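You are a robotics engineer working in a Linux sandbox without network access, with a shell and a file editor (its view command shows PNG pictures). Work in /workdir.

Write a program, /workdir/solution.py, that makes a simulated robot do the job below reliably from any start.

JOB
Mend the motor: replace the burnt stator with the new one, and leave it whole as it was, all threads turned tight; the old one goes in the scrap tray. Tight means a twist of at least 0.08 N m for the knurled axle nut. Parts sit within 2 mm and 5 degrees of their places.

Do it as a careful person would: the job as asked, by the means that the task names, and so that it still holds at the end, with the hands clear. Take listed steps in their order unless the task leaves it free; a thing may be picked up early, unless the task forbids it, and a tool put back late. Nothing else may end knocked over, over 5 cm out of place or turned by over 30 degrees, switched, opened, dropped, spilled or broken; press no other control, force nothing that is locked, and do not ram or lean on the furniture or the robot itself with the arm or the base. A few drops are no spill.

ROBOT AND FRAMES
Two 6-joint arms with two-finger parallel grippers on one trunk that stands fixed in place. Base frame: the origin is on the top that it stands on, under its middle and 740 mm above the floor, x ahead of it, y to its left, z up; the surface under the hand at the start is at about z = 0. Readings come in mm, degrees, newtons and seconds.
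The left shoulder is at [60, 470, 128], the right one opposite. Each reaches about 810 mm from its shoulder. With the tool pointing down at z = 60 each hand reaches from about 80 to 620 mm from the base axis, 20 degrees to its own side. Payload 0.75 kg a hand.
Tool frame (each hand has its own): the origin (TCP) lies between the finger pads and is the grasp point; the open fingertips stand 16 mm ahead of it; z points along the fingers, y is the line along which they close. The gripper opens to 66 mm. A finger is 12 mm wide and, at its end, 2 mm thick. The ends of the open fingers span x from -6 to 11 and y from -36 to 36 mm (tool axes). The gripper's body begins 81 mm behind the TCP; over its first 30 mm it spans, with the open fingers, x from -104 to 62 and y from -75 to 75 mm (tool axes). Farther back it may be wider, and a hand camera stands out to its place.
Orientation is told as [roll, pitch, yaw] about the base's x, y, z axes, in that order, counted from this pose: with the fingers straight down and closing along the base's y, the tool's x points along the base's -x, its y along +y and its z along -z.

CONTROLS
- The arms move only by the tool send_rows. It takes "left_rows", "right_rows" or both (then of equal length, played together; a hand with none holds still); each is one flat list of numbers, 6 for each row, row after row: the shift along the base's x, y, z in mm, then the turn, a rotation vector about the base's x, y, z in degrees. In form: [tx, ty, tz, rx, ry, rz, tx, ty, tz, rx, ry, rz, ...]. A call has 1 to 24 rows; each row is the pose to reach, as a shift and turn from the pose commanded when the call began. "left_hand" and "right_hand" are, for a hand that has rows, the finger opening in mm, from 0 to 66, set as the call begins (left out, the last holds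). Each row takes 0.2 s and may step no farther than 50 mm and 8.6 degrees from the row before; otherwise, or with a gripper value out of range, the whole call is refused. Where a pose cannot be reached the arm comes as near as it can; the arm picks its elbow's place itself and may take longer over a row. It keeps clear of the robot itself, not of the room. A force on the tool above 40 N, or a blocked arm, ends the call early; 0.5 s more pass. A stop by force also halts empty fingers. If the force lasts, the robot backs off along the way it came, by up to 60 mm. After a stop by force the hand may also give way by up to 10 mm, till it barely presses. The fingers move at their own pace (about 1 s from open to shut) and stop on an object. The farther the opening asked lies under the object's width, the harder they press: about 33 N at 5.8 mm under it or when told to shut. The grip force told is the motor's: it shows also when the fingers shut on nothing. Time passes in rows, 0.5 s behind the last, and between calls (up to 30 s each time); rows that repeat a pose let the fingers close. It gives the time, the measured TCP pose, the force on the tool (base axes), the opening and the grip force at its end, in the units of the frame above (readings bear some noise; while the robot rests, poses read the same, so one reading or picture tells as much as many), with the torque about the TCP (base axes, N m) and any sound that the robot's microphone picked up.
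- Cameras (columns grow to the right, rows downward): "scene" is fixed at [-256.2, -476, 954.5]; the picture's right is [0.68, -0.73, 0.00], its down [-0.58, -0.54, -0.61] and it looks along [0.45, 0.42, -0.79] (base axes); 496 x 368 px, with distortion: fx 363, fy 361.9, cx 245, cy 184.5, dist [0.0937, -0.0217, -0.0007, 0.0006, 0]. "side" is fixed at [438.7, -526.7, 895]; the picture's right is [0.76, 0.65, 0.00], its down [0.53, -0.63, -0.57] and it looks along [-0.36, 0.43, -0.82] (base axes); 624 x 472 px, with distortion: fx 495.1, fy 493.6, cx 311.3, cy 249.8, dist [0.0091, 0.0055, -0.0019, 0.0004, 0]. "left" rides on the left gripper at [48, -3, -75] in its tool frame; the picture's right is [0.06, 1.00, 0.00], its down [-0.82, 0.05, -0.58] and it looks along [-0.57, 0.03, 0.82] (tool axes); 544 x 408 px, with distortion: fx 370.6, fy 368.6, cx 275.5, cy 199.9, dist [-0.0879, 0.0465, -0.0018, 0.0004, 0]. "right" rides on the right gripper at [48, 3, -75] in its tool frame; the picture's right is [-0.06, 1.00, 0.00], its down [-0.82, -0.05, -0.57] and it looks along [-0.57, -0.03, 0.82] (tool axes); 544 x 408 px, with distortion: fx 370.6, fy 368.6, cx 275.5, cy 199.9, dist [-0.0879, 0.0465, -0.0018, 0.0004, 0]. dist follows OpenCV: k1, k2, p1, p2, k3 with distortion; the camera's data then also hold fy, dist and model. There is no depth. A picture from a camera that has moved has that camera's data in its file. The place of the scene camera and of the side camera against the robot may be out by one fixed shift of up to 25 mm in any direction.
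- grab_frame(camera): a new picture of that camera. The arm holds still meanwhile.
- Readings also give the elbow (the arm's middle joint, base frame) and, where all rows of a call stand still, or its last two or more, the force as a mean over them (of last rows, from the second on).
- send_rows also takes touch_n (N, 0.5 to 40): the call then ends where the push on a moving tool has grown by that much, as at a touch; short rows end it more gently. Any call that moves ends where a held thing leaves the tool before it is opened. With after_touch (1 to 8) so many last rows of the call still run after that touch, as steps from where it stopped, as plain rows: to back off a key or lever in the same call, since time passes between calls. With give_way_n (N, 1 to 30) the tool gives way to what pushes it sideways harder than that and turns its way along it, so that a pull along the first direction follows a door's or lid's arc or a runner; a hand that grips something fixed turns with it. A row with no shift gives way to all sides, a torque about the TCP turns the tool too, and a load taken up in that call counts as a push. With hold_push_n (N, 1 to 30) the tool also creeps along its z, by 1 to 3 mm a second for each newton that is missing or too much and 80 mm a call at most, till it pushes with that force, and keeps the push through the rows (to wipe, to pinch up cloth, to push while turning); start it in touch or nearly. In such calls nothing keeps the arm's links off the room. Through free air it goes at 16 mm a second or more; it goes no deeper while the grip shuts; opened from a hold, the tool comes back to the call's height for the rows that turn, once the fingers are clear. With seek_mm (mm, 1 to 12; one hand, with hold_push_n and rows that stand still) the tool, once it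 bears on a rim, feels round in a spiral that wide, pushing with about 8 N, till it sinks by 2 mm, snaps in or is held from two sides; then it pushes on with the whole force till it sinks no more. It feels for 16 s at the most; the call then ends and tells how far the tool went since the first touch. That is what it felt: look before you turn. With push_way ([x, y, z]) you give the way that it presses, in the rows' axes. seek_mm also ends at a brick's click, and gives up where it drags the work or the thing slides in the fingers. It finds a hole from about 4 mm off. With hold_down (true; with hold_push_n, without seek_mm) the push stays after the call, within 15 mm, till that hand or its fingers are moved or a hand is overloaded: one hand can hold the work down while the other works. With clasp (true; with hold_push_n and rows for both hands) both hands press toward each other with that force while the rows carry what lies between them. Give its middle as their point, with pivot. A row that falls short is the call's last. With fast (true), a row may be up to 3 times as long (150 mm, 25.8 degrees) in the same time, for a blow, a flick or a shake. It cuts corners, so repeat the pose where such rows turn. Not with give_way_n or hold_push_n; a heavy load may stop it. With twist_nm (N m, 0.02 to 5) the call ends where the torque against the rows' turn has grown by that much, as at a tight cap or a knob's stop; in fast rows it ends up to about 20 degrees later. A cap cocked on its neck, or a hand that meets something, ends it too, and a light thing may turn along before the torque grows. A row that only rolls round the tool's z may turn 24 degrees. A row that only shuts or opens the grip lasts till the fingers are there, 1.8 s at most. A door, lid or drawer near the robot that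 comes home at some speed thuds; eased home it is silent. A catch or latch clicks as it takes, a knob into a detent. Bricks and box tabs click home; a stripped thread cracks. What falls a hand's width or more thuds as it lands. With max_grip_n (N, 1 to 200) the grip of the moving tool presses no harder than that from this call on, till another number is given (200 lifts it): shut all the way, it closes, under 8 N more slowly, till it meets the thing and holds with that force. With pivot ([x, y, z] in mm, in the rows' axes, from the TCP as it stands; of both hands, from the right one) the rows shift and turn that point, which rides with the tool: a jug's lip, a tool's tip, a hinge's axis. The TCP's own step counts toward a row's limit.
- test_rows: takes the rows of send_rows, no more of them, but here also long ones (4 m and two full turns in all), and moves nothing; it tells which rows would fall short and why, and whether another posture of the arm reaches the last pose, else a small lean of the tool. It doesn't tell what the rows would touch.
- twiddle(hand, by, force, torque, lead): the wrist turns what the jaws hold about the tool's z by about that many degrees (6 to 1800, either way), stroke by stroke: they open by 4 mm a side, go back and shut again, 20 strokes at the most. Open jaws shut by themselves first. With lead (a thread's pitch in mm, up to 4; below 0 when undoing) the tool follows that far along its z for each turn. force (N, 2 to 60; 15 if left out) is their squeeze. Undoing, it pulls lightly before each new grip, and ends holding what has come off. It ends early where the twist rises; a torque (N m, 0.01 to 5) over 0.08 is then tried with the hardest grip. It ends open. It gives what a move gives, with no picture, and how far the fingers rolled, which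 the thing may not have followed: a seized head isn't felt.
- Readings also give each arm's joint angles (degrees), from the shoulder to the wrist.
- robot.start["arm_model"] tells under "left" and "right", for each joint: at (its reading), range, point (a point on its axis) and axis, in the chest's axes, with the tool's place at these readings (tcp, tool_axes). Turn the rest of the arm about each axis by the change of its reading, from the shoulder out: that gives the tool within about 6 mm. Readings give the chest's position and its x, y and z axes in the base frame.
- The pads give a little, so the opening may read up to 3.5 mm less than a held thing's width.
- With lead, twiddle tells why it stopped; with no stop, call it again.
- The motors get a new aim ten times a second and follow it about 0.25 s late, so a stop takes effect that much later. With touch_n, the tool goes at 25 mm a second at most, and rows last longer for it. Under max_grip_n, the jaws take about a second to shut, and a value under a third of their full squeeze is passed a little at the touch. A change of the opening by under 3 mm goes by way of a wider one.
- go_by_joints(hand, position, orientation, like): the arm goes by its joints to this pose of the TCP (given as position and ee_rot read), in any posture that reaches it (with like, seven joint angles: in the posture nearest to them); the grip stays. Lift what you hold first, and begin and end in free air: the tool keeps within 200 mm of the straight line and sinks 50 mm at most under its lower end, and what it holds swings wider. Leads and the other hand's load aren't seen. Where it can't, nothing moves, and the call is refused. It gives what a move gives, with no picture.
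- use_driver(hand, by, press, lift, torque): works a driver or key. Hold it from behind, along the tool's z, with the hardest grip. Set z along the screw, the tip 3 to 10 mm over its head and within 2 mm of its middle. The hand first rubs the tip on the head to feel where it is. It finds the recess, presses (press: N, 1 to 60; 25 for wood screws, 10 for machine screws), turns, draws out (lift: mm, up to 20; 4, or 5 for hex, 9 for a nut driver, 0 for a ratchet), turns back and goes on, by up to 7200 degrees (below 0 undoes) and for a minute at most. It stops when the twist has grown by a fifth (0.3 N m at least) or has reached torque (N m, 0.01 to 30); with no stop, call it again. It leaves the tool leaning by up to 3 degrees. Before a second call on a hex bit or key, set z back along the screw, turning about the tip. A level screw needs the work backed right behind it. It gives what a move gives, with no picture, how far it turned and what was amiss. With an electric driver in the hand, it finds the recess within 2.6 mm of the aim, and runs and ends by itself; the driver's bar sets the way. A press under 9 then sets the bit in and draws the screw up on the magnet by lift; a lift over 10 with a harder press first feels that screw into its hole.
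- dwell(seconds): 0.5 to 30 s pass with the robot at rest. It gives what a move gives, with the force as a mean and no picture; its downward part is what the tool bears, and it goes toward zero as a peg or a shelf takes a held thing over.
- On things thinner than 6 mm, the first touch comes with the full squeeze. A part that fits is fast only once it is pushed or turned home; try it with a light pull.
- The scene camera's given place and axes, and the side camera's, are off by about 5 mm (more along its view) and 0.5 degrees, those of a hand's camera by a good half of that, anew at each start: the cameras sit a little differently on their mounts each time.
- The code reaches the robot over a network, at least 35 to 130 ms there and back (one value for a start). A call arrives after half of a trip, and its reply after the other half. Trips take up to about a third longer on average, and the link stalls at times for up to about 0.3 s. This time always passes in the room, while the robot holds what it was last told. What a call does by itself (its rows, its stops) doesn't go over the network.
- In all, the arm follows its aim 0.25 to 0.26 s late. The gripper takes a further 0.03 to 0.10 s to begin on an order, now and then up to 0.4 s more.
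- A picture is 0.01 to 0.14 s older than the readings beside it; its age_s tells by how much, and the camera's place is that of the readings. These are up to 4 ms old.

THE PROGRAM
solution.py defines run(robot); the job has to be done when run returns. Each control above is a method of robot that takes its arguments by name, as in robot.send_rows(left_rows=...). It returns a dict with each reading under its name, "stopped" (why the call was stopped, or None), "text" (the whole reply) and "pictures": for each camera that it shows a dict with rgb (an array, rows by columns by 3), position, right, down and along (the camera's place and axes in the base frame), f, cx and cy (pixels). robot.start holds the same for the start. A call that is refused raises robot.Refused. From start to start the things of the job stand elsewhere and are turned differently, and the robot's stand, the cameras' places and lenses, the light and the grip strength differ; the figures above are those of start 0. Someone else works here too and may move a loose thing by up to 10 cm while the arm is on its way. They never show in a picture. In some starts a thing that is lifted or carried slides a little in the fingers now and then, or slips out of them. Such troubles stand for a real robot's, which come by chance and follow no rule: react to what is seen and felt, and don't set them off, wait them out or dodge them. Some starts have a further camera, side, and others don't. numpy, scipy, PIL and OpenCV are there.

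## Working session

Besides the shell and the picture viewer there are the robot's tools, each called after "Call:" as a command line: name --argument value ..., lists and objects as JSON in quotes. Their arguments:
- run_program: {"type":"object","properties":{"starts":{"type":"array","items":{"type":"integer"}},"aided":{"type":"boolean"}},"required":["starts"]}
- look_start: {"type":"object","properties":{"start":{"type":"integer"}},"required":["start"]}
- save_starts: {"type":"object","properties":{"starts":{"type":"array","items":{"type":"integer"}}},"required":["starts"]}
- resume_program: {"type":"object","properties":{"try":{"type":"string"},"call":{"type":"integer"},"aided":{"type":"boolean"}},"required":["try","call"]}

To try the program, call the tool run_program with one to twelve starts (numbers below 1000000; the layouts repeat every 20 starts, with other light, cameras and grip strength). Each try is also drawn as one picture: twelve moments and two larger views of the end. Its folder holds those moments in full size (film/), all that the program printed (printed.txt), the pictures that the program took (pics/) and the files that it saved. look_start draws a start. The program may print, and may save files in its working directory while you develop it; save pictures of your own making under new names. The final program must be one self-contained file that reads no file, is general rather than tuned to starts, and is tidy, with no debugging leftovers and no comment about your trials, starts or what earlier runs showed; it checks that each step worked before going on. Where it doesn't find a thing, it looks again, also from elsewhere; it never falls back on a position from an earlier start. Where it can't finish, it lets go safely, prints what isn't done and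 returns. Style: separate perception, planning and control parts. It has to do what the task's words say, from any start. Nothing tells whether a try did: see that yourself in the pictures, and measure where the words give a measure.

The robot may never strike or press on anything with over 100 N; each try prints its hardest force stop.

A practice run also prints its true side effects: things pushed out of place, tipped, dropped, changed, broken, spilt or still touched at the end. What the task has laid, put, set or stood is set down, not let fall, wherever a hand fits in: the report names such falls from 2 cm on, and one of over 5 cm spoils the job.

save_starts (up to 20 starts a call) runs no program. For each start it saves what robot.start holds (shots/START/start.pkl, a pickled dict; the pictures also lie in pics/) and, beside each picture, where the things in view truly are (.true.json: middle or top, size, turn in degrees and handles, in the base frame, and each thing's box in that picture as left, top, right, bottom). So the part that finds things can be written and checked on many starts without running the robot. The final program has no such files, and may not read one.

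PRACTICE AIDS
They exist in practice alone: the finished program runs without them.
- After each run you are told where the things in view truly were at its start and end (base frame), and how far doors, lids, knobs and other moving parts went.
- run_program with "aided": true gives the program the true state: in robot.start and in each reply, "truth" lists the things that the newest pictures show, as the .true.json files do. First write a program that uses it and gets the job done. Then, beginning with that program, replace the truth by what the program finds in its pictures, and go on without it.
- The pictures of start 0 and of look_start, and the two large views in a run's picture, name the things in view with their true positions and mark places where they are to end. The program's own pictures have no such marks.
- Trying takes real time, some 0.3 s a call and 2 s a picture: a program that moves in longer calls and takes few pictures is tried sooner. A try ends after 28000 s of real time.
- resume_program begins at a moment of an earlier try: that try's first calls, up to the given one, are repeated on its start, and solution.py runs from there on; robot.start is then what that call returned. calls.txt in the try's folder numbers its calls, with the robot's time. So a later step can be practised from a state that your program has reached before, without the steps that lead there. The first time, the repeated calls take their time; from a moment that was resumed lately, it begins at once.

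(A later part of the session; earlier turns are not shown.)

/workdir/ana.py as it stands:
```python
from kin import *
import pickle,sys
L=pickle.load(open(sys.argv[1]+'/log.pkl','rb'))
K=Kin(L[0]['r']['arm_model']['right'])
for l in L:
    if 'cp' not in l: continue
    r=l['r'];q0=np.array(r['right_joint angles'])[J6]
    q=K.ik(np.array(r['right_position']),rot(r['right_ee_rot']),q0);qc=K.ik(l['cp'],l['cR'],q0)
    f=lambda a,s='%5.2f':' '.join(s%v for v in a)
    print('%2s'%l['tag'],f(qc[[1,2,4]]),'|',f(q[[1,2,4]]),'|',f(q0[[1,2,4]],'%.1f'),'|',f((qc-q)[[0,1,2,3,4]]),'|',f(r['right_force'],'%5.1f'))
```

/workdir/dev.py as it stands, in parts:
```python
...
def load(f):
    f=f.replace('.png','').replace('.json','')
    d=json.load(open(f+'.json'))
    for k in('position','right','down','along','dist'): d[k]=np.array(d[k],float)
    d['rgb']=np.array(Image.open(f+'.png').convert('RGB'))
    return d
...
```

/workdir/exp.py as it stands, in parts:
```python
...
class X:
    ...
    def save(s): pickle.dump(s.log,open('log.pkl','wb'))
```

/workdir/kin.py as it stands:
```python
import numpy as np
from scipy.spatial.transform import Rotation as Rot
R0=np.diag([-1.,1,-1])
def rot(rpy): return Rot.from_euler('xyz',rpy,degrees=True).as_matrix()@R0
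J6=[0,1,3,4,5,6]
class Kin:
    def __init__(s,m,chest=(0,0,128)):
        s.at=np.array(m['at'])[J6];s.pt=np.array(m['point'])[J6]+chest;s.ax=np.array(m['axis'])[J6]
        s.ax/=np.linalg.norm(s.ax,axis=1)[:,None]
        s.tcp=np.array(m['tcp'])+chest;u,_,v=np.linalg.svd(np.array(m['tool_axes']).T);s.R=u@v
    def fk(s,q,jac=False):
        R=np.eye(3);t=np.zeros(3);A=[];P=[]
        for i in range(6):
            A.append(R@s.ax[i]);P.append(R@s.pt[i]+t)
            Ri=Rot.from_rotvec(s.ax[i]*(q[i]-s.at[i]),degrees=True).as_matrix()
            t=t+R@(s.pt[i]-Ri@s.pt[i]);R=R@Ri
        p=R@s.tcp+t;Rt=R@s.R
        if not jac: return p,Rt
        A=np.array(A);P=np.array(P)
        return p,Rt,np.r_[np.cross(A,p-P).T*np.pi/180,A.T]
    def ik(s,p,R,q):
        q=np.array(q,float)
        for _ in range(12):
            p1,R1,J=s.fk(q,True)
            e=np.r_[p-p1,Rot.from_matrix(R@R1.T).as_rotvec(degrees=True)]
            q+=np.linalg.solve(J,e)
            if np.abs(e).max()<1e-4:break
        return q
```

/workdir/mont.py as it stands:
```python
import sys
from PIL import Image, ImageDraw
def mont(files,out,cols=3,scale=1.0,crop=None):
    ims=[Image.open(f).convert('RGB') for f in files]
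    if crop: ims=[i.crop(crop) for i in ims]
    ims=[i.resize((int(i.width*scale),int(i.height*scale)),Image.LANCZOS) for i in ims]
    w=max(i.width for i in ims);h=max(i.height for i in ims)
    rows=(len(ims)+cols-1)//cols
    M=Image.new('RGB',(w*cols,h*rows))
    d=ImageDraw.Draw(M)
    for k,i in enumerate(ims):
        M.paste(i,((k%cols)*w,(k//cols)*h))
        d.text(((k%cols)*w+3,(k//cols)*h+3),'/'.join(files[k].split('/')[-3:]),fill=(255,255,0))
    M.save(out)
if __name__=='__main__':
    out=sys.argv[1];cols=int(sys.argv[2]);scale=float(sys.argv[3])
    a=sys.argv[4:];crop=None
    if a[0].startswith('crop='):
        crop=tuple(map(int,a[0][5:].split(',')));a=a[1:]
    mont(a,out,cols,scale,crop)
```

```bash
cd /workdir; python3 ana.py runs/004_start14
```

```text
start -10.40 79.48 111.48 | -10.40 79.48 111.48 | -10.4 79.5 111.5 |  0.00  0.00  0.00  0.00  0.00 |  -0.5   0.1   0.4
   -18.99 95.75 103.28 | -17.74 94.99 103.87 | -17.7 95.0 103.9 |  0.66 -1.25  0.77 -0.71 -0.59 |   5.7   7.9   8.6
   19.15 61.66 99.23 | 18.07 64.00 98.13 | 18.1 64.0 98.1 |  0.44  1.09 -2.34 -0.69  1.10 |  -3.4 -14.6  -7.6
   32.77 49.23 98.04 | 31.88 51.28 97.22 | 31.9 51.2 97.2 |  0.33  0.90 -2.06 -0.65  0.83 |  -3.0 -20.0  -7.5
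 h 32.77 49.23 98.04 | 32.11 50.90 97.25 | 32.1 50.9 97.2 |  0.31  0.66 -1.67 -0.57  0.80 |  -4.2 -18.6  -8.0
 h 32.77 49.23 98.04 | 32.21 50.70 97.35 | 32.2 50.8 97.3 |  0.30  0.57 -1.48 -0.57  0.69 |  -3.2 -17.5  -5.8
 h 32.77 49.23 98.04 | 32.16 50.76 97.24 | 32.2 50.7 97.3 |  0.29  0.61 -1.53 -0.59  0.80 |  -2.7 -14.3  -5.1
 h 32.77 49.23 98.04 | 32.19 50.74 97.24 | 32.2 50.7 97.3 |  0.29  0.59 -1.51 -0.59  0.81 |  -2.5 -12.8  -3.3
 h 32.77 49.23 98.04 | 32.21 50.69 97.26 | 32.3 50.6 97.3 |  0.29  0.56 -1.46 -0.59  0.79 |  -2.1 -12.0  -3.6
 h 32.77 49.23 98.04 | 32.24 50.65 97.28 | 32.3 50.6 97.3 |  0.27  0.54 -1.42 -0.59  0.77 |  -2.5 -10.6  -4.2
j4 32.77 49.23 98.24 | 32.24 50.67 97.26 | 32.3 50.6 97.3 |  0.27  0.54 -1.45 -0.59  0.99 |  -1.6 -10.9  -3.7
j4 32.77 49.23 98.44 | 32.28 50.57 97.89 | 32.3 50.5 97.9 |  0.19  0.49 -1.35 -0.48  0.55 |  -2.4 -16.0  -6.0
j4 32.77 49.23 98.64 | 32.28 50.57 97.99 | 32.3 50.5 98.0 |  0.17  0.49 -1.34 -0.46  0.65 |   0.8   5.3   4.5
j4 32.77 49.23 98.84 | 32.21 50.73 97.90 | 32.3 50.5 98.0 |  0.16  0.56 -1.50 -0.46  0.94 |   0.0  -6.5  -1.5
j4 32.77 49.23 99.04 | 32.32 50.87 98.08 | 32.3 50.8 98.1 |  0.13  0.46 -1.64 -0.48  0.97 |  -0.5  -3.7  -1.4
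j4 32.77 49.23 98.84 | 32.31 50.88 98.38 | 32.3 50.8 98.4 |  0.15  0.46 -1.66 -0.52  0.47 |  -3.2 -17.4  -7.4
j4 32.77 49.23 98.64 | 32.42 50.64 98.41 | 32.4 50.8 98.3 |  0.13  0.36 -1.42 -0.54  0.23 |  -1.6  -8.2  -0.5
j4 32.77 49.23 98.44 | 32.39 50.56 97.62 | 32.4 50.6 97.6 |  0.11  0.38 -1.34 -0.62  0.82 |   2.2   6.1   4.4
j4 32.77 49.23 98.24 | 32.44 50.49 97.64 | 32.4 50.6 97.6 |  0.11  0.33 -1.26 -0.62  0.61 |  -0.8  -5.7  -0.3
j4 32.77 49.23 98.04 | 32.49 50.21 97.87 | 32.5 50.2 97.9 |  0.13  0.28 -0.99 -0.62  0.18 |  -4.2 -21.4  -8.1
j4 32.77 49.23 97.84 | 32.54 50.12 97.90 | 32.5 50.1 97.9 |  0.09  0.24 -0.89 -0.52 -0.05 |  -2.5 -16.5  -5.3
j4 32.77 49.23 97.64 | 32.52 50.11 97.75 | 32.6 50.1 97.7 |  0.10  0.26 -0.89 -0.65 -0.10 |  -4.4 -20.3  -7.4
j4 32.77 49.23 97.44 | 32.57 50.00 97.71 | 32.6 50.0 97.7 |  0.10  0.20 -0.77 -0.67 -0.26 |  -2.8 -15.1  -4.2
j4 32.77 49.23 97.64 | 32.64 49.92 97.72 | 32.6 50.0 97.6 |  0.08  0.13 -0.70 -0.67 -0.07 |  -3.2 -11.8  -2.8
j4 32.77 49.23 97.84 | 32.56 50.07 97.43 | 32.6 50.0 97.5 |  0.05  0.21 -0.84 -0.61  0.42 |  -0.5  -1.9   1.8
j4 32.77 49.23 98.04 | 32.67 49.97 97.42 | 32.6 50.0 97.4 |  0.10  0.11 -0.75 -0.61  0.62 |   0.9   4.1   3.8
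j2 32.77 49.63 98.04 | 32.65 50.22 97.46 | 32.6 50.3 97.4 |  0.08  0.12 -0.60 -0.46  0.58 |   2.3   5.8   4.6
j2 32.77 50.03 98.04 | 32.65 50.58 97.62 | 32.6 50.6 97.6 |  0.06  0.12 -0.55 -0.46  0.43 |  -0.1   0.2   1.4
j2 32.77 50.43 98.04 | 32.62 51.58 97.25 | 32.7 51.5 97.3 |  0.08  0.16 -1.16 -0.44  0.79 |   0.4   6.6   4.2
j2 32.77 50.63 98.04 | 32.61 51.63 97.21 | 32.7 51.5 97.3 |  0.08  0.16 -1.01 -0.44  0.83 |   0.1   2.5   1.6
j2 32.77 50.83 98.04 | 32.59 52.16 97.22 | 32.7 52.0 97.3 |  0.09  0.18 -1.33 -0.44  0.83 |   0.3   1.1   1.4
j2 32.77 51.03 98.04 | 32.65 52.08 97.35 | 32.7 52.0 97.4 |  0.13  0.13 -1.06 -0.52  0.69 |   0.4   4.2   3.3
j2 32.77 51.03 98.04 | 32.62 52.16 97.31 | 32.7 52.1 97.4 |  0.13  0.16 -1.13 -0.52  0.73 |   0.6   4.9   2.4
j2 32.77 51.03 98.04 | 32.69 52.05 97.44 | 32.7 52.1 97.4 |  0.14  0.08 -1.03 -0.50  0.61 |   0.2   4.2   2.5
j2 32.77 50.43 98.04 | 32.69 51.43 97.77 | 32.7 51.5 97.8 |  0.11  0.08 -1.00 -0.56  0.28 |  -4.2 -19.6  -7.0
j2 32.77 49.83 98.04 | 32.68 51.03 97.89 | 32.7 51.1 97.9 |  0.14  0.10 -1.20 -0.62  0.16 |  -2.7 -17.0  -5.2
j2 32.77 49.23 98.04 | 32.65 50.18 97.84 | 32.7 50.1 97.9 |  0.14  0.13 -0.95 -0.60  0.20 |  -2.2 -11.3  -4.0
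j2 32.77 49.03 98.04 | 32.68 50.05 97.84 | 32.7 50.0 97.9 |  0.14  0.10 -1.03 -0.62  0.20 |  -4.2 -19.5  -7.6
j2 32.77 48.83 98.04 | 32.94 49.23 98.19 | 32.9 49.3 98.2 |  0.10 -0.17 -0.40 -0.56 -0.14 |  -4.0 -21.6  -8.9
j2 32.77 48.63 98.04 | 32.92 49.27 97.89 | 32.9 49.2 97.9 |  0.13 -0.14 -0.65 -0.71  0.15 |  -0.8   3.3   3.3
j2 32.77 48.63 98.04 | 32.91 49.30 97.87 | 33.0 49.2 97.9 |  0.13 -0.14 -0.67 -0.71  0.18 |  -0.8   1.9   2.4
j2 32.77 48.63 98.04 | 32.91 49.32 97.85 | 33.0 49.3 97.9 |  0.14 -0.14 -0.69 -0.71  0.19 |  -0.4   1.3   2.5
j2 32.77 49.23 98.04 | 33.02 49.53 97.74 | 33.0 49.6 97.7 |  0.14 -0.24 -0.30 -0.67  0.31 |   1.4   8.0   4.7
j1 33.17 49.23 98.04 | 33.03 49.71 97.71 | 33.0 49.8 97.7 |  0.14  0.14 -0.48 -0.54  0.33 |   2.0   3.2   3.3
j1 33.57 49.23 98.04 | 33.42 49.80 97.94 | 33.3 49.9 97.9 |  0.14  0.16 -0.58 -0.50  0.11 |  -2.0 -10.4  -1.3
j1 33.97 49.23 98.04 | 33.42 49.99 97.45 | 33.4 50.1 97.4 |  0.17  0.56 -0.77 -0.56  0.59 |   1.6   5.5   5.3
j1 34.17 49.23 98.04 | 33.54 50.18 97.54 | 33.6 50.1 97.6 |  0.12  0.64 -0.96 -0.48  0.50 |  -1.6  -7.0  -0.7
j1 34.37 49.23 98.04 | 33.78 50.18 97.61 | 33.8 50.1 97.6 |  0.13  0.59 -0.96 -0.52  0.44 |  -0.6  -1.9   2.8
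j1 34.37 49.23 98.04 | 33.78 50.23 97.56 | 33.8 50.1 97.6 |  0.13  0.60 -1.01 -0.52  0.48 |  -0.3  -2.3   2.1
j1 34.37 49.23 98.04 | 33.78 50.27 97.53 | 33.9 50.1 97.6 |  0.14  0.60 -1.05 -0.52  0.52 |  -1.6  -2.4   2.7
j1 33.57 49.23 98.04 | 33.81 50.21 97.57 | 33.9 50.1 97.6 |  0.15 -0.24 -0.98 -0.62  0.47 |  -1.7  -6.4  -2.2
j1 32.77 49.23 98.04 | 33.85 50.12 97.83 | 33.9 50.1 97.8 |  0.15 -1.07 -0.89 -0.58  0.22 |   1.3   5.4   0.0
j1 31.97 49.23 98.04 | 33.82 50.12 97.73 | 33.8 50.1 97.7 |  0.17 -1.84 -0.90 -0.50  0.31 |   3.4  14.1   0.1
j1 31.57 49.23 98.04 | 33.62 50.28 97.79 | 33.7 50.1 97.9 |  0.18 -2.04 -1.06 -0.60  0.25 |   0.4   2.1  -6.0
j1 31.37 49.23 98.04 | 33.43 49.98 97.87 | 33.4 50.0 97.8 |  0.20 -2.06 -0.75 -0.58  0.17 |   3.2  12.8   0.2
j1 31.17 49.23 98.04 | 33.34 50.05 97.79 | 33.4 50.0 97.8 |  0.21 -2.17 -0.83 -0.60  0.26 |   0.8   0.2  -5.2
j1 30.97 49.23 98.04 | 32.69 50.20 97.46 | 32.7 50.1 97.5 |  0.16 -1.71 -0.98 -0.55  0.58 |   3.9  20.6   4.2
j1 30.77 49.23 98.04 | 32.69 50.12 97.74 | 32.7 50.2 97.7 |  0.14 -1.92 -0.90 -0.52  0.31 |   1.6   4.3  -3.0
j1 30.77 49.23 98.04 | 32.71 50.02 97.83 | 32.7 50.1 97.7 |  0.14 -1.93 -0.79 -0.52  0.22 |   1.2   4.8  -3.5
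j1 30.77 49.23 98.04 | 32.62 50.13 97.70 | 32.6 50.1 97.7 |  0.16 -1.84 -0.91 -0.54  0.34 |   0.9   5.2  -3.4
j1 32.77 49.23 98.04 | 32.67 50.97 97.21 | 32.6 51.0 97.2 |  0.12  0.11 -1.75 -0.46  0.84 |   2.8  13.8   5.9
j5 32.77 49.23 98.04 | 32.61 51.01 97.44 | 32.6 51.0 97.5 |  0.12  0.17 -1.78 -0.53  0.60 |  -2.8 -15.7  -7.7
j5 32.77 49.23 98.04 | 32.64 50.92 97.39 | 32.6 50.9 97.4 |  0.12  0.13 -1.69 -0.57  0.66 |  -0.4   0.2   0.2
j5 32.77 49.23 98.04 | 32.61 51.00 97.24 | 32.6 50.9 97.3 |  0.13  0.17 -1.78 -0.58  0.80 |  -0.2  -1.5   0.2
j5 32.77 49.23 98.04 | 32.60 51.00 97.39 | 32.6 50.9 97.4 |  0.11  0.17 -1.77 -0.64  0.66 |  -2.6 -12.6  -6.1
j5 32.77 49.23 98.04 | 32.63 50.92 97.15 | 32.6 50.9 97.1 |  0.11  0.14 -1.69 -0.68  0.90 |   1.4   5.1   2.5
j5 32.77 49.23 98.04 | 32.69 50.76 97.53 | 32.6 50.9 97.4 |  0.13  0.08 -1.54 -0.63  0.51 |  -2.3 -12.6  -6.2
```

```bash
cd /workdir; cat > trk.py <<'E'
import numpy as np, cv2
from scipy.spatial.transform import Rotation as Rot
from scipy.ndimage import map_coordinates
def turn(v): return Rot.from_rotvec(v,degrees=True).as_matrix()
class View:
    def __init__(s,p):
        s.rgb=p['rgb'].astype(np.float32)
        s.K=np.array([[p['f'],0,p['cx']],[0,p.get('fy',p['f']),p['cy']],[0,0,1.]]);s.D=np.array(p['dist'],float)
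        u,_,v=np.linalg.svd(np.array([p['right'],p['down'],p['along']],float).T)
        s.R0=u@v;s.t0=np.array(p['position'],float);s.R=s.R0.copy();s.t=s.t0.copy()
        s.h,s.w=s.rgb.shape[:2]
    def project(s,X,R=None,t=None):
        c=(np.asarray(X,float)-(s.t if t is None else t))@(s.R if R is None else R)
        z=np.maximum(c[...,2],1);x=c[...,0]/z;y=c[...,1]/z;r=np.minimum(x*x+y*y,1.5)
        k1,k2,p1,p2,k3=s.D;g=1+r*(k1+r*(k2+r*k3))
        return np.stack([s.K[0,0]*(x*g+2*p1*x*y+p2*(r+2*x*x))+s.K[0,2],s.K[1,1]*(y*g+2*p2*x*y+p1*(r+2*y*y))+s.K[1,2]],-1)
    def rays(s,uv):
        n=cv2.undistortPoints(np.array(uv,float).reshape(-1,1,2),s.K,s.D)[:,0]
        return np.c_[n,np.ones(len(n))]@s.R.T
    def on_plane(s,uv,z):
        d=s.rays(uv);return s.t+d*((z-s.t[2])/d[:,2])[:,None]
    def sample(s,uv):
        return np.stack([map_coordinates(s.rgb[...,c],[uv[...,1],uv[...,0]],order=1,mode='nearest') for c in range(3)],-1)
def green(c): return (c[...,1]-(c[...,0]+c[...,2])/2)/(c.sum(-1)/3+10)
def plate_points(v,c,hx=55,hy=85,h=6,b=.5):
    P=[];T=[];N=[]
    for n,half,ln in(([1,0],hx,hy),([-1,0],hx,hy),([0,1],hy,hx),([0,-1],hy,hx)):
        n=np.r_[n,0.];t=np.array([-n[1],n[0],0])
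        z=b if (v.t-c)@n>half else h-b
        for a in np.arange(-ln+4,ln-3.9,2.):
            P.append(c+n*half+t*a+[0,0,z]);T.append(t);N.append(n)
    return np.array(P),np.array(T),np.array(N)
def find_edges(v,P,T,N,reach):
    uv=v.project(P);t=v.project(P+T*.5)-uv;t/=np.linalg.norm(t,axis=1)[:,None]
    n=np.c_[t[:,1],-t[:,0]];n*=np.sign(((v.project(P+N*.5)-uv)*n).sum(1))[:,None]
    s=np.arange(-reach-4,reach+4.01,.5)
    g=uv[:,None]+n[:,None]*s[None,:,None]
    c=sum(v.sample(g+t[:,None]*k) for k in(-1,0,1))/3
    G=c[...,1];d=np.zeros_like(G);d[:,2:-2]=G[:,4:]-G[:,:-4]
    gr=green(c);ok=np.zeros(G.shape,bool)
    ok[:,8:-8]=(gr[:,16:]>.11)&(gr[:,:-16]<.08)&(gr[:,16:]-gr[:,:-16]>.08)
    ok&=(g[...,0]>4)&(g[...,0]<v.w-5)&(g[...,1]>4)&(g[...,1]<v.h-5)
    k=np.argmax(d*ok,1);i=np.arange(len(P));k=np.clip(k,1,len(s)-2)
    a,b,e=d[i,k-1],d[i,k],d[i,k+1]
    good=ok[i,k]&(b>8)&(b>=a)&(b>=e)
    off=s[k]+.5*np.clip(.5*(a-e)/np.minimum(a-2*b+e,-1e-6),-1,1)
    return P[good],(uv+n*off[:,None])[good],n[good]
def solve(v,P,uv,n,scale,sig=(5,20),pivot=None):
    pivot=v.t0 if pivot is None else pivot
    def pose(x): 
        Q=turn(x[:3]);return Q@v.R0,pivot+Q@(v.t0-pivot)+x[3:]
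    Q=v.R@v.R0.T;x=np.r_[Rot.from_matrix(Q).as_rotvec(degrees=True),v.t-pivot-Q@(v.t0-pivot)]
    f=lambda x:((v.project(P,*pose(x))-uv)*n).sum(1)
    W=np.diag(np.repeat(1/np.array(sig,float)**2,3))
    for _ in range(6):
        r=f(x);J=np.array([(f(x+e*1e-3)-r)/1e-3 for e in np.eye(6)]).T
        w=1/(1+(r/scale)**2)**2/(scale**2)/4
        H=J.T@(J*w[:,None])+W
        x=x-np.linalg.solve(H,J.T@(w*r)+W@x)
    v.R,v.t=pose(x);return x,f(x),np.linalg.inv(H)
def track(v,c,pivot=None,reaches=(30,20,10,5,3,3),**kw):
    for reach in reaches:
        P,uv,n=find_edges(v,*plate_points(v,c,**kw),reach)
        x,r,C=solve(v,P,uv,n,max(reach/2.5,.5) if reach>3 else .5,pivot=pivot)
    return x,r,C,uv
def circle(c,r,z,n=60):
    a=np.linspace(0,2*np.pi,n);return np.c_[c[0]+r*np.cos(a),c[1]+r*np.sin(a),np.full(n,z)]
def draw(v,curves,pts=(),S=2):
    im=cv2.resize(v.rgb.astype(np.uint8),None,fx=S,fy=S,interpolation=cv2.INTER_CUBIC)
    for c in curves: cv2.polylines(im,[np.round(((v.project(c)+.5)*S-.5)*16).astype(np.int32)],False,(255,255,0),1,cv2.LINE_AA,4)
    for p in pts: cv2.circle(im,tuple(np.round(((p+.5)*S-.5)*16).astype(int)),16,(255,0,0),-1,cv2.LINE_AA,4)
    return im
E
cat > t1.py <<'E'
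from trk import *
from kin import *
import pickle,sys
from PIL import Image
np.set_printoptions(linewidth=200,suppress=True,precision=2)
L=pickle.load(open(sys.argv[1]+'/log.pkl','rb'))
c=np.array([t for t in L[0]['r']['truth'] if t['name']=='knurled axle nut'][0]['centre'])*[1,1,0]
pics=[l for l in L if 'pic' in l][5:]
x=np.zeros(6);ims=[]
for k,l in enumerate(pics):
    v=View(l['pic']);tcp=np.array(l['r']['right_position'])
    Q=turn(x[:3]);v.R=Q@v.R0;v.t=tcp+Q@(v.t0-tcp)+x[3:]
    try:x1,r,C,uv=track(v,c,tcp,reaches=(30,20,10,5,3,3) if k==0 else (10,5,3,3))
    except Exception as e: print(e);continue
    if k<25:x=x1
    print(k,tcp,np.array(l['r']['right_ee_rot']),x1,len(r),np.median(abs(r)).round(2),np.sqrt(np.diag(C)))
    if k in(0,1,10,len(pics)-3):ims.append(draw(v,[circle(c,19,90),circle(c,9,111),circle(c,9,123),circle(c,1,136)],uv,S=2)[:600,200:900])
Image.fromarray(np.vstack([np.hstack(ims[:2]),np.hstack(ims[2:4])])).save('v/a.png')
E
python3 t1.py runs/003_start14
```

```text
0 [157.7 -33.6 238.2] [ 0.8  0.1 89.8] [-2.62 -1.16  1.81  2.18 -6.4  -5.97] 244 0.08 [0.25 0.5  0.09 2.12 0.99 0.57]
1 [157.1  27.3 188.7] [ 0.8  0.3 89.9] [-2.59 -1.35  1.86  1.48 -7.05 -6.33] 153 0.06 [0.51 0.5  0.12 1.68 1.92 0.39]
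2 [157.1  28.4 188.9] [ 0.7  0.2 89.9] [-2.56 -1.08  1.87  2.36 -6.94 -6.43] 152 0.06 [0.51 0.5  0.12 1.68 1.92 0.39]
3 [163.7  27.2 188.7] [ 0.7  0.1 89.9] [-2.53 -1.33  1.85  1.41 -7.21 -6.33] 153 0.05 [0.51 0.5  0.12 1.67 1.9  0.4 ]
4 [157.6  29.5 187.1] [ 0.7  0.  89.9] [-2.55 -1.11  1.87  2.31 -6.87 -6.44] 151 0.06 [0.52 0.51 0.12 1.69 1.91 0.39]
5 [147.2  30.2 182.6] [ 0.8  0.6 89.9] [-2.54 -1.35  1.9   1.79 -7.18 -6.19] 152 0.06 [0.5  0.49 0.12 1.59 1.82 0.4 ]
6 [154.3  28.6 182.3] [ 0.8  0.6 89.9] [-2.55 -1.18  1.91  1.98 -6.96 -6.31] 154 0.05 [0.48 0.49 0.11 1.58 1.77 0.36]
7 [157.   38.5 186.4] [ 0.7  0.2 89.9] [-2.53 -1.41  1.82  1.32 -7.07 -6.31] 141 0.05 [0.57 0.53 0.13 1.74 2.05 0.39]
8 [156.   33.  169.6] [ 1.   2.  89.9] [-2.54 -1.4   1.92  1.42 -7.29 -5.91] 154 0.05 [0.44 0.46 0.11 1.38 1.51 0.31]
9 [157.2  21.7 171.4] [ 1.   1.9 89.9] [-2.55 -1.27  1.97  1.67 -7.25 -6.13] 166 0.06 [0.39 0.43 0.1  1.32 1.42 0.32]
10 [157.6  26.5 188.1] [ 0.7  0.2 89.9] [-2.59 -1.46  1.88  1.11 -7.09 -6.36] 155 0.06 [0.5  0.49 0.11 1.63 1.88 0.39]
11 [157.6  28.4 206.7] [ 0.6  0.1 89.9] [-2.48 -1.48  1.75  0.76 -6.92 -6.52] 151 0.05 [0.59 0.56 0.13 2.03 2.36 0.45]
12 [157.6  30.4 181.1] [ 0.8  0.8 89.9] [-2.56 -1.13  1.9   2.08 -7.   -6.43] 152 0.05 [0.49 0.49 0.11 1.57 1.76 0.36]
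13 [157.2  29.5 154.8] [ 0.9  1.6 89.9] [-2.59 -1.29  2.02  1.88 -7.28 -6.12] 158 0.06 [0.38 0.4  0.1  1.12 1.23 0.28]
14 [156.5  29.  176.7] [ 0.9  1.3 89.9] [-2.54 -1.11  1.91  2.02 -7.08 -6.17] 155 0.05 [0.46 0.46 0.11 1.46 1.64 0.34]
15 [156.   32.3 169.8] [ 0.8 -0.9 89.9] [-2.56 -1.54  2.    0.92 -7.11 -6.57] 147 0.06 [0.47 0.45 0.12 1.36 1.62 0.34]
16 [156.4  28.2 186.7] [ 0.8  3.1 90. ] [-2.52 -1.19  1.8   1.77 -7.07 -5.8 ] 160 0.05 [0.46 0.51 0.1  1.68 1.72 0.35]
17 [156.8  30.8 169.8] [ 3.8  1.9 89.9] [-2.49 -1.24  2.    1.42 -7.27 -5.98] 155 0.05 [0.43 0.46 0.1  1.38 1.5  0.32]
18 [158.2  31.9 170.5] [-1.7  1.9 90. ] [-2.63 -1.31  1.84  1.7  -7.27 -5.96] 154 0.05 [0.43 0.45 0.11 1.37 1.5  0.31]
19 [156.3  29.1 175.1] [ 1.   1.8 92.7] [-2.55 -1.15  1.91  2.12 -7.21 -6.12] 157 0.06 [0.44 0.47 0.11 1.46 1.58 0.33]
20 [156.7  30.5 171.8] [ 0.8  1.5 87.5] [-2.6  -1.27  1.93  1.45 -6.7  -6.25] 154 0.06 [0.45 0.47 0.11 1.45 1.57 0.33]
21 [155.5 -68.4 191.3] [ 1.   1.6 89.9] [-2.84 -1.22  2.15  2.36 -5.95 -4.96] 249 0.07 [0.17 0.37 0.08 1.3  0.51 0.52]
22 [ 156.4 -120.9  123. ] [ 1.   1.4 89.9] [-3.14 -0.98  2.57  2.85 -5.61 -3.45] 233 0.12 [0.12 0.26 0.09 0.7  0.21 0.44]
23 [ 253.7 -122.2  129.3] [  1.2  -0.2 119.8] [-2.8  -0.29  2.48  0.91 -6.1  -6.31] 219 0.04 [0.19 0.24 0.11 0.44 0.33 1.26]
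24 [156.9 -72.6 224.3] [  1.6  -0.1 139.4] [-2.67 -1.02  2.    4.79 -7.76 -5.69] 216 0.04 [0.28 0.77 0.08 2.97 1.03 0.89]
25 [157.4 -12.8 199. ] [ 0.1  0.2 50.2] [-2.65 -1.27  1.97  1.72 -4.83 -6.19] 161 0.04 [0.36 0.67 0.12 2.33 1.3  0.61]
26 [157.5  26.8 176.4] [  1.3   0.1 129.4] [-2.57 -1.2   1.9   3.56 -8.17 -6.09] 161 0.05 [0.47 0.55 0.17 1.74 1.69 0.38]
```

View /workdir/v/a.png

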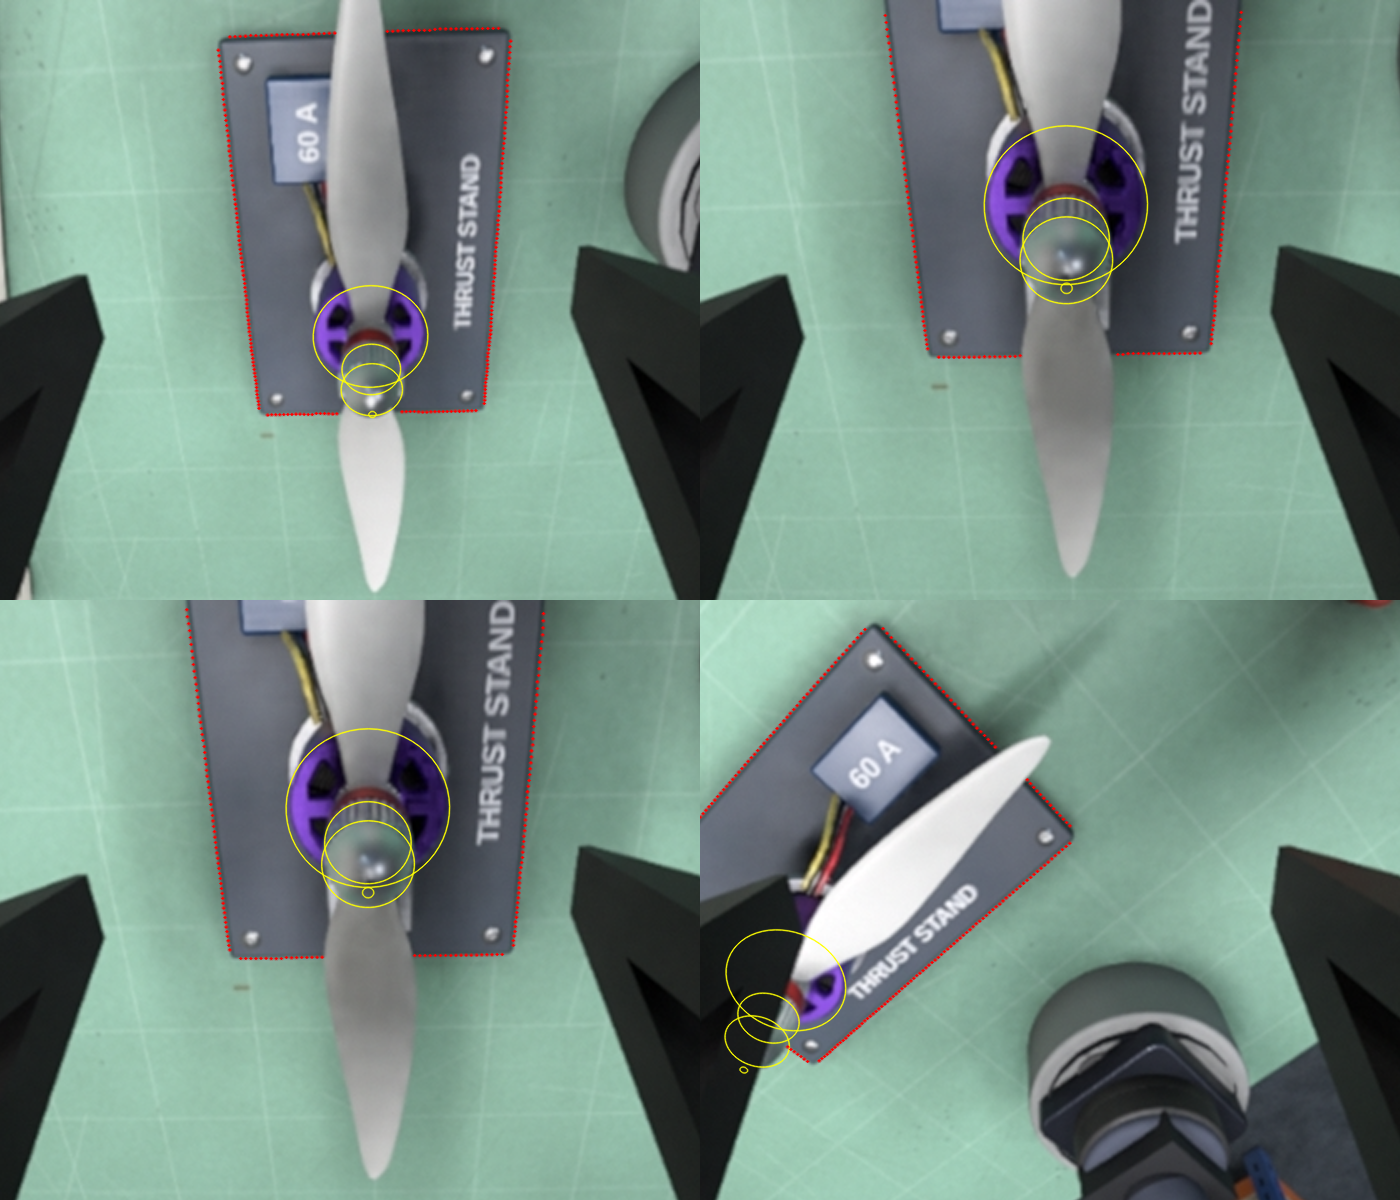

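```bash
cd /workdir; ls runs/003_start14/pics/*right.png | head -7; python3 mont.py v/a.png 4 .75 $(ls runs/003_start14/pics/*right.png | sed -n 2,5p) $(ls runs/003_start11/pics/*right.png | sed -n 2,5p); python3 - <<'E'
import pickle
for s in (14,11):
    L=pickle.load(open(f'runs/003_start{s}/log.pkl','rb'))
    print([l['r']['right_grip_width'] for l in L if 'pic' in l][:6])
E
```

```text
runs/003_start14/pics/000_right.png
runs/003_start14/pics/003_right.png
runs/003_start14/pics/006_right.png
runs/003_start14/pics/008_right.png
runs/003_start14/pics/011_right.png
runs/003_start14/pics/013_right.png
runs/003_start14/pics/016_right.png
[66.2, 40.1, 20.2, 0.2, 65.6, 65.6]
[66.1, 40.4, 20.3, 0.0, 66.1, 66.1]
```

View /workdir/v/a.png

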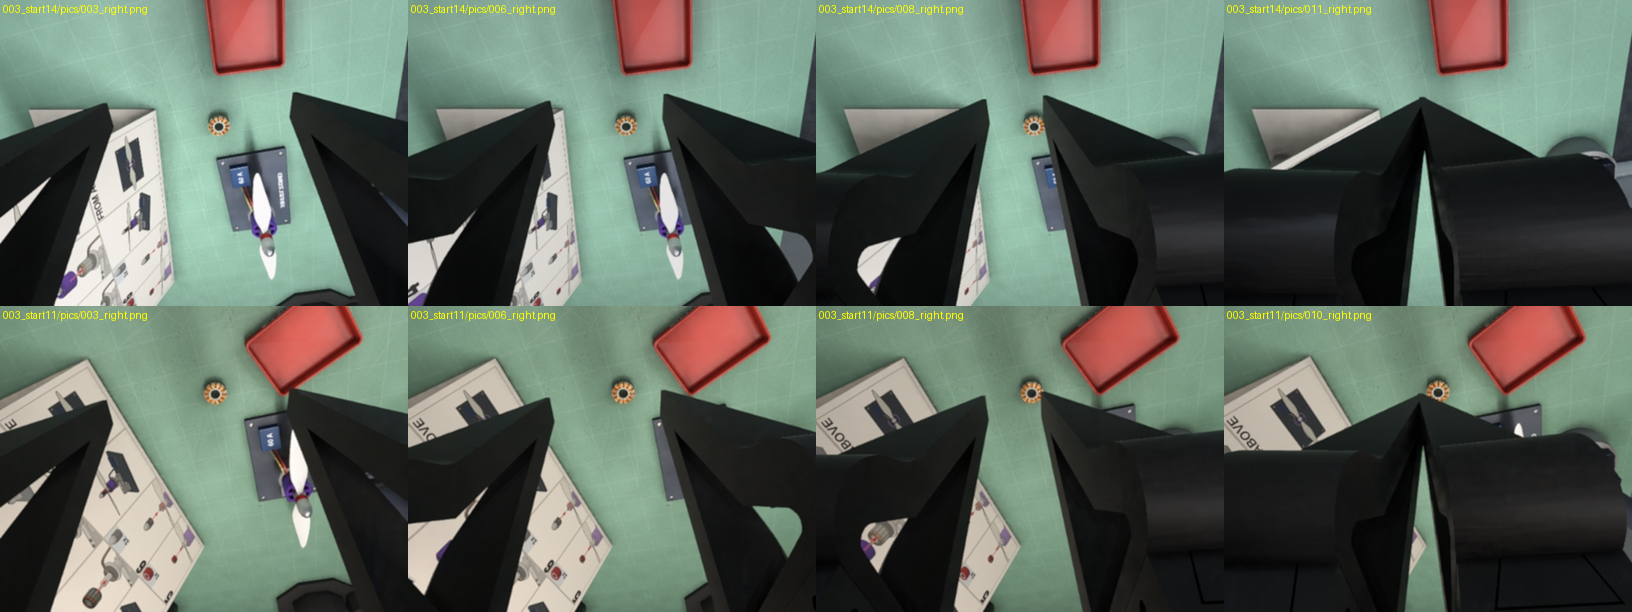

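```bash
cd /workdir; cat > t2.py <<'E'
from trk import *
from kin import *
import pickle,sys
from PIL import Image
from skimage_free import *
E
cat > t2.py <<'E'
from trk import *
from kin import *
import pickle,sys
from PIL import Image
np.set_printoptions(linewidth=200,suppress=True,precision=2)
ims=[]
for s in (14,):
    L=pickle.load(open(f'runs/003_start{s}/log.pkl','rb'))
    for l in [l for l in L if 'pic' in l][:4]:
        v=View(l['pic']);tcp=np.array(l['r']['right_position']);R=rot(l['r']['right_ee_rot'])
        print(R.T@(v.t-tcp), (R.T@v.R).T.ravel())
        im=(255*(v.rgb/255)**.5).astype(np.uint8)[105:255,120:430]
        ims.append(cv2.resize(im,None,fx=2.6,fy=2.6,interpolation=cv2.INTER_CUBIC))
Image.fromarray(np.vstack([np.hstack(ims[:2]),np.hstack(ims[2:4])])).save('v/a.png')
E
python3 t2.py
```

```text
[ 47.8    1.59 -74.62] [-0.06  1.    0.   -0.82 -0.05 -0.57 -0.57 -0.03  0.82]
[ 47.55   1.67 -74.51] [-0.06  1.    0.   -0.82 -0.05 -0.57 -0.57 -0.04  0.82]
[ 47.65   1.65 -74.51] [-0.06  1.    0.   -0.82 -0.05 -0.57 -0.57 -0.04  0.82]
[ 47.55   1.67 -74.51] [-0.06  1.    0.   -0.82 -0.05 -0.57 -0.57 -0.04  0.82]
```

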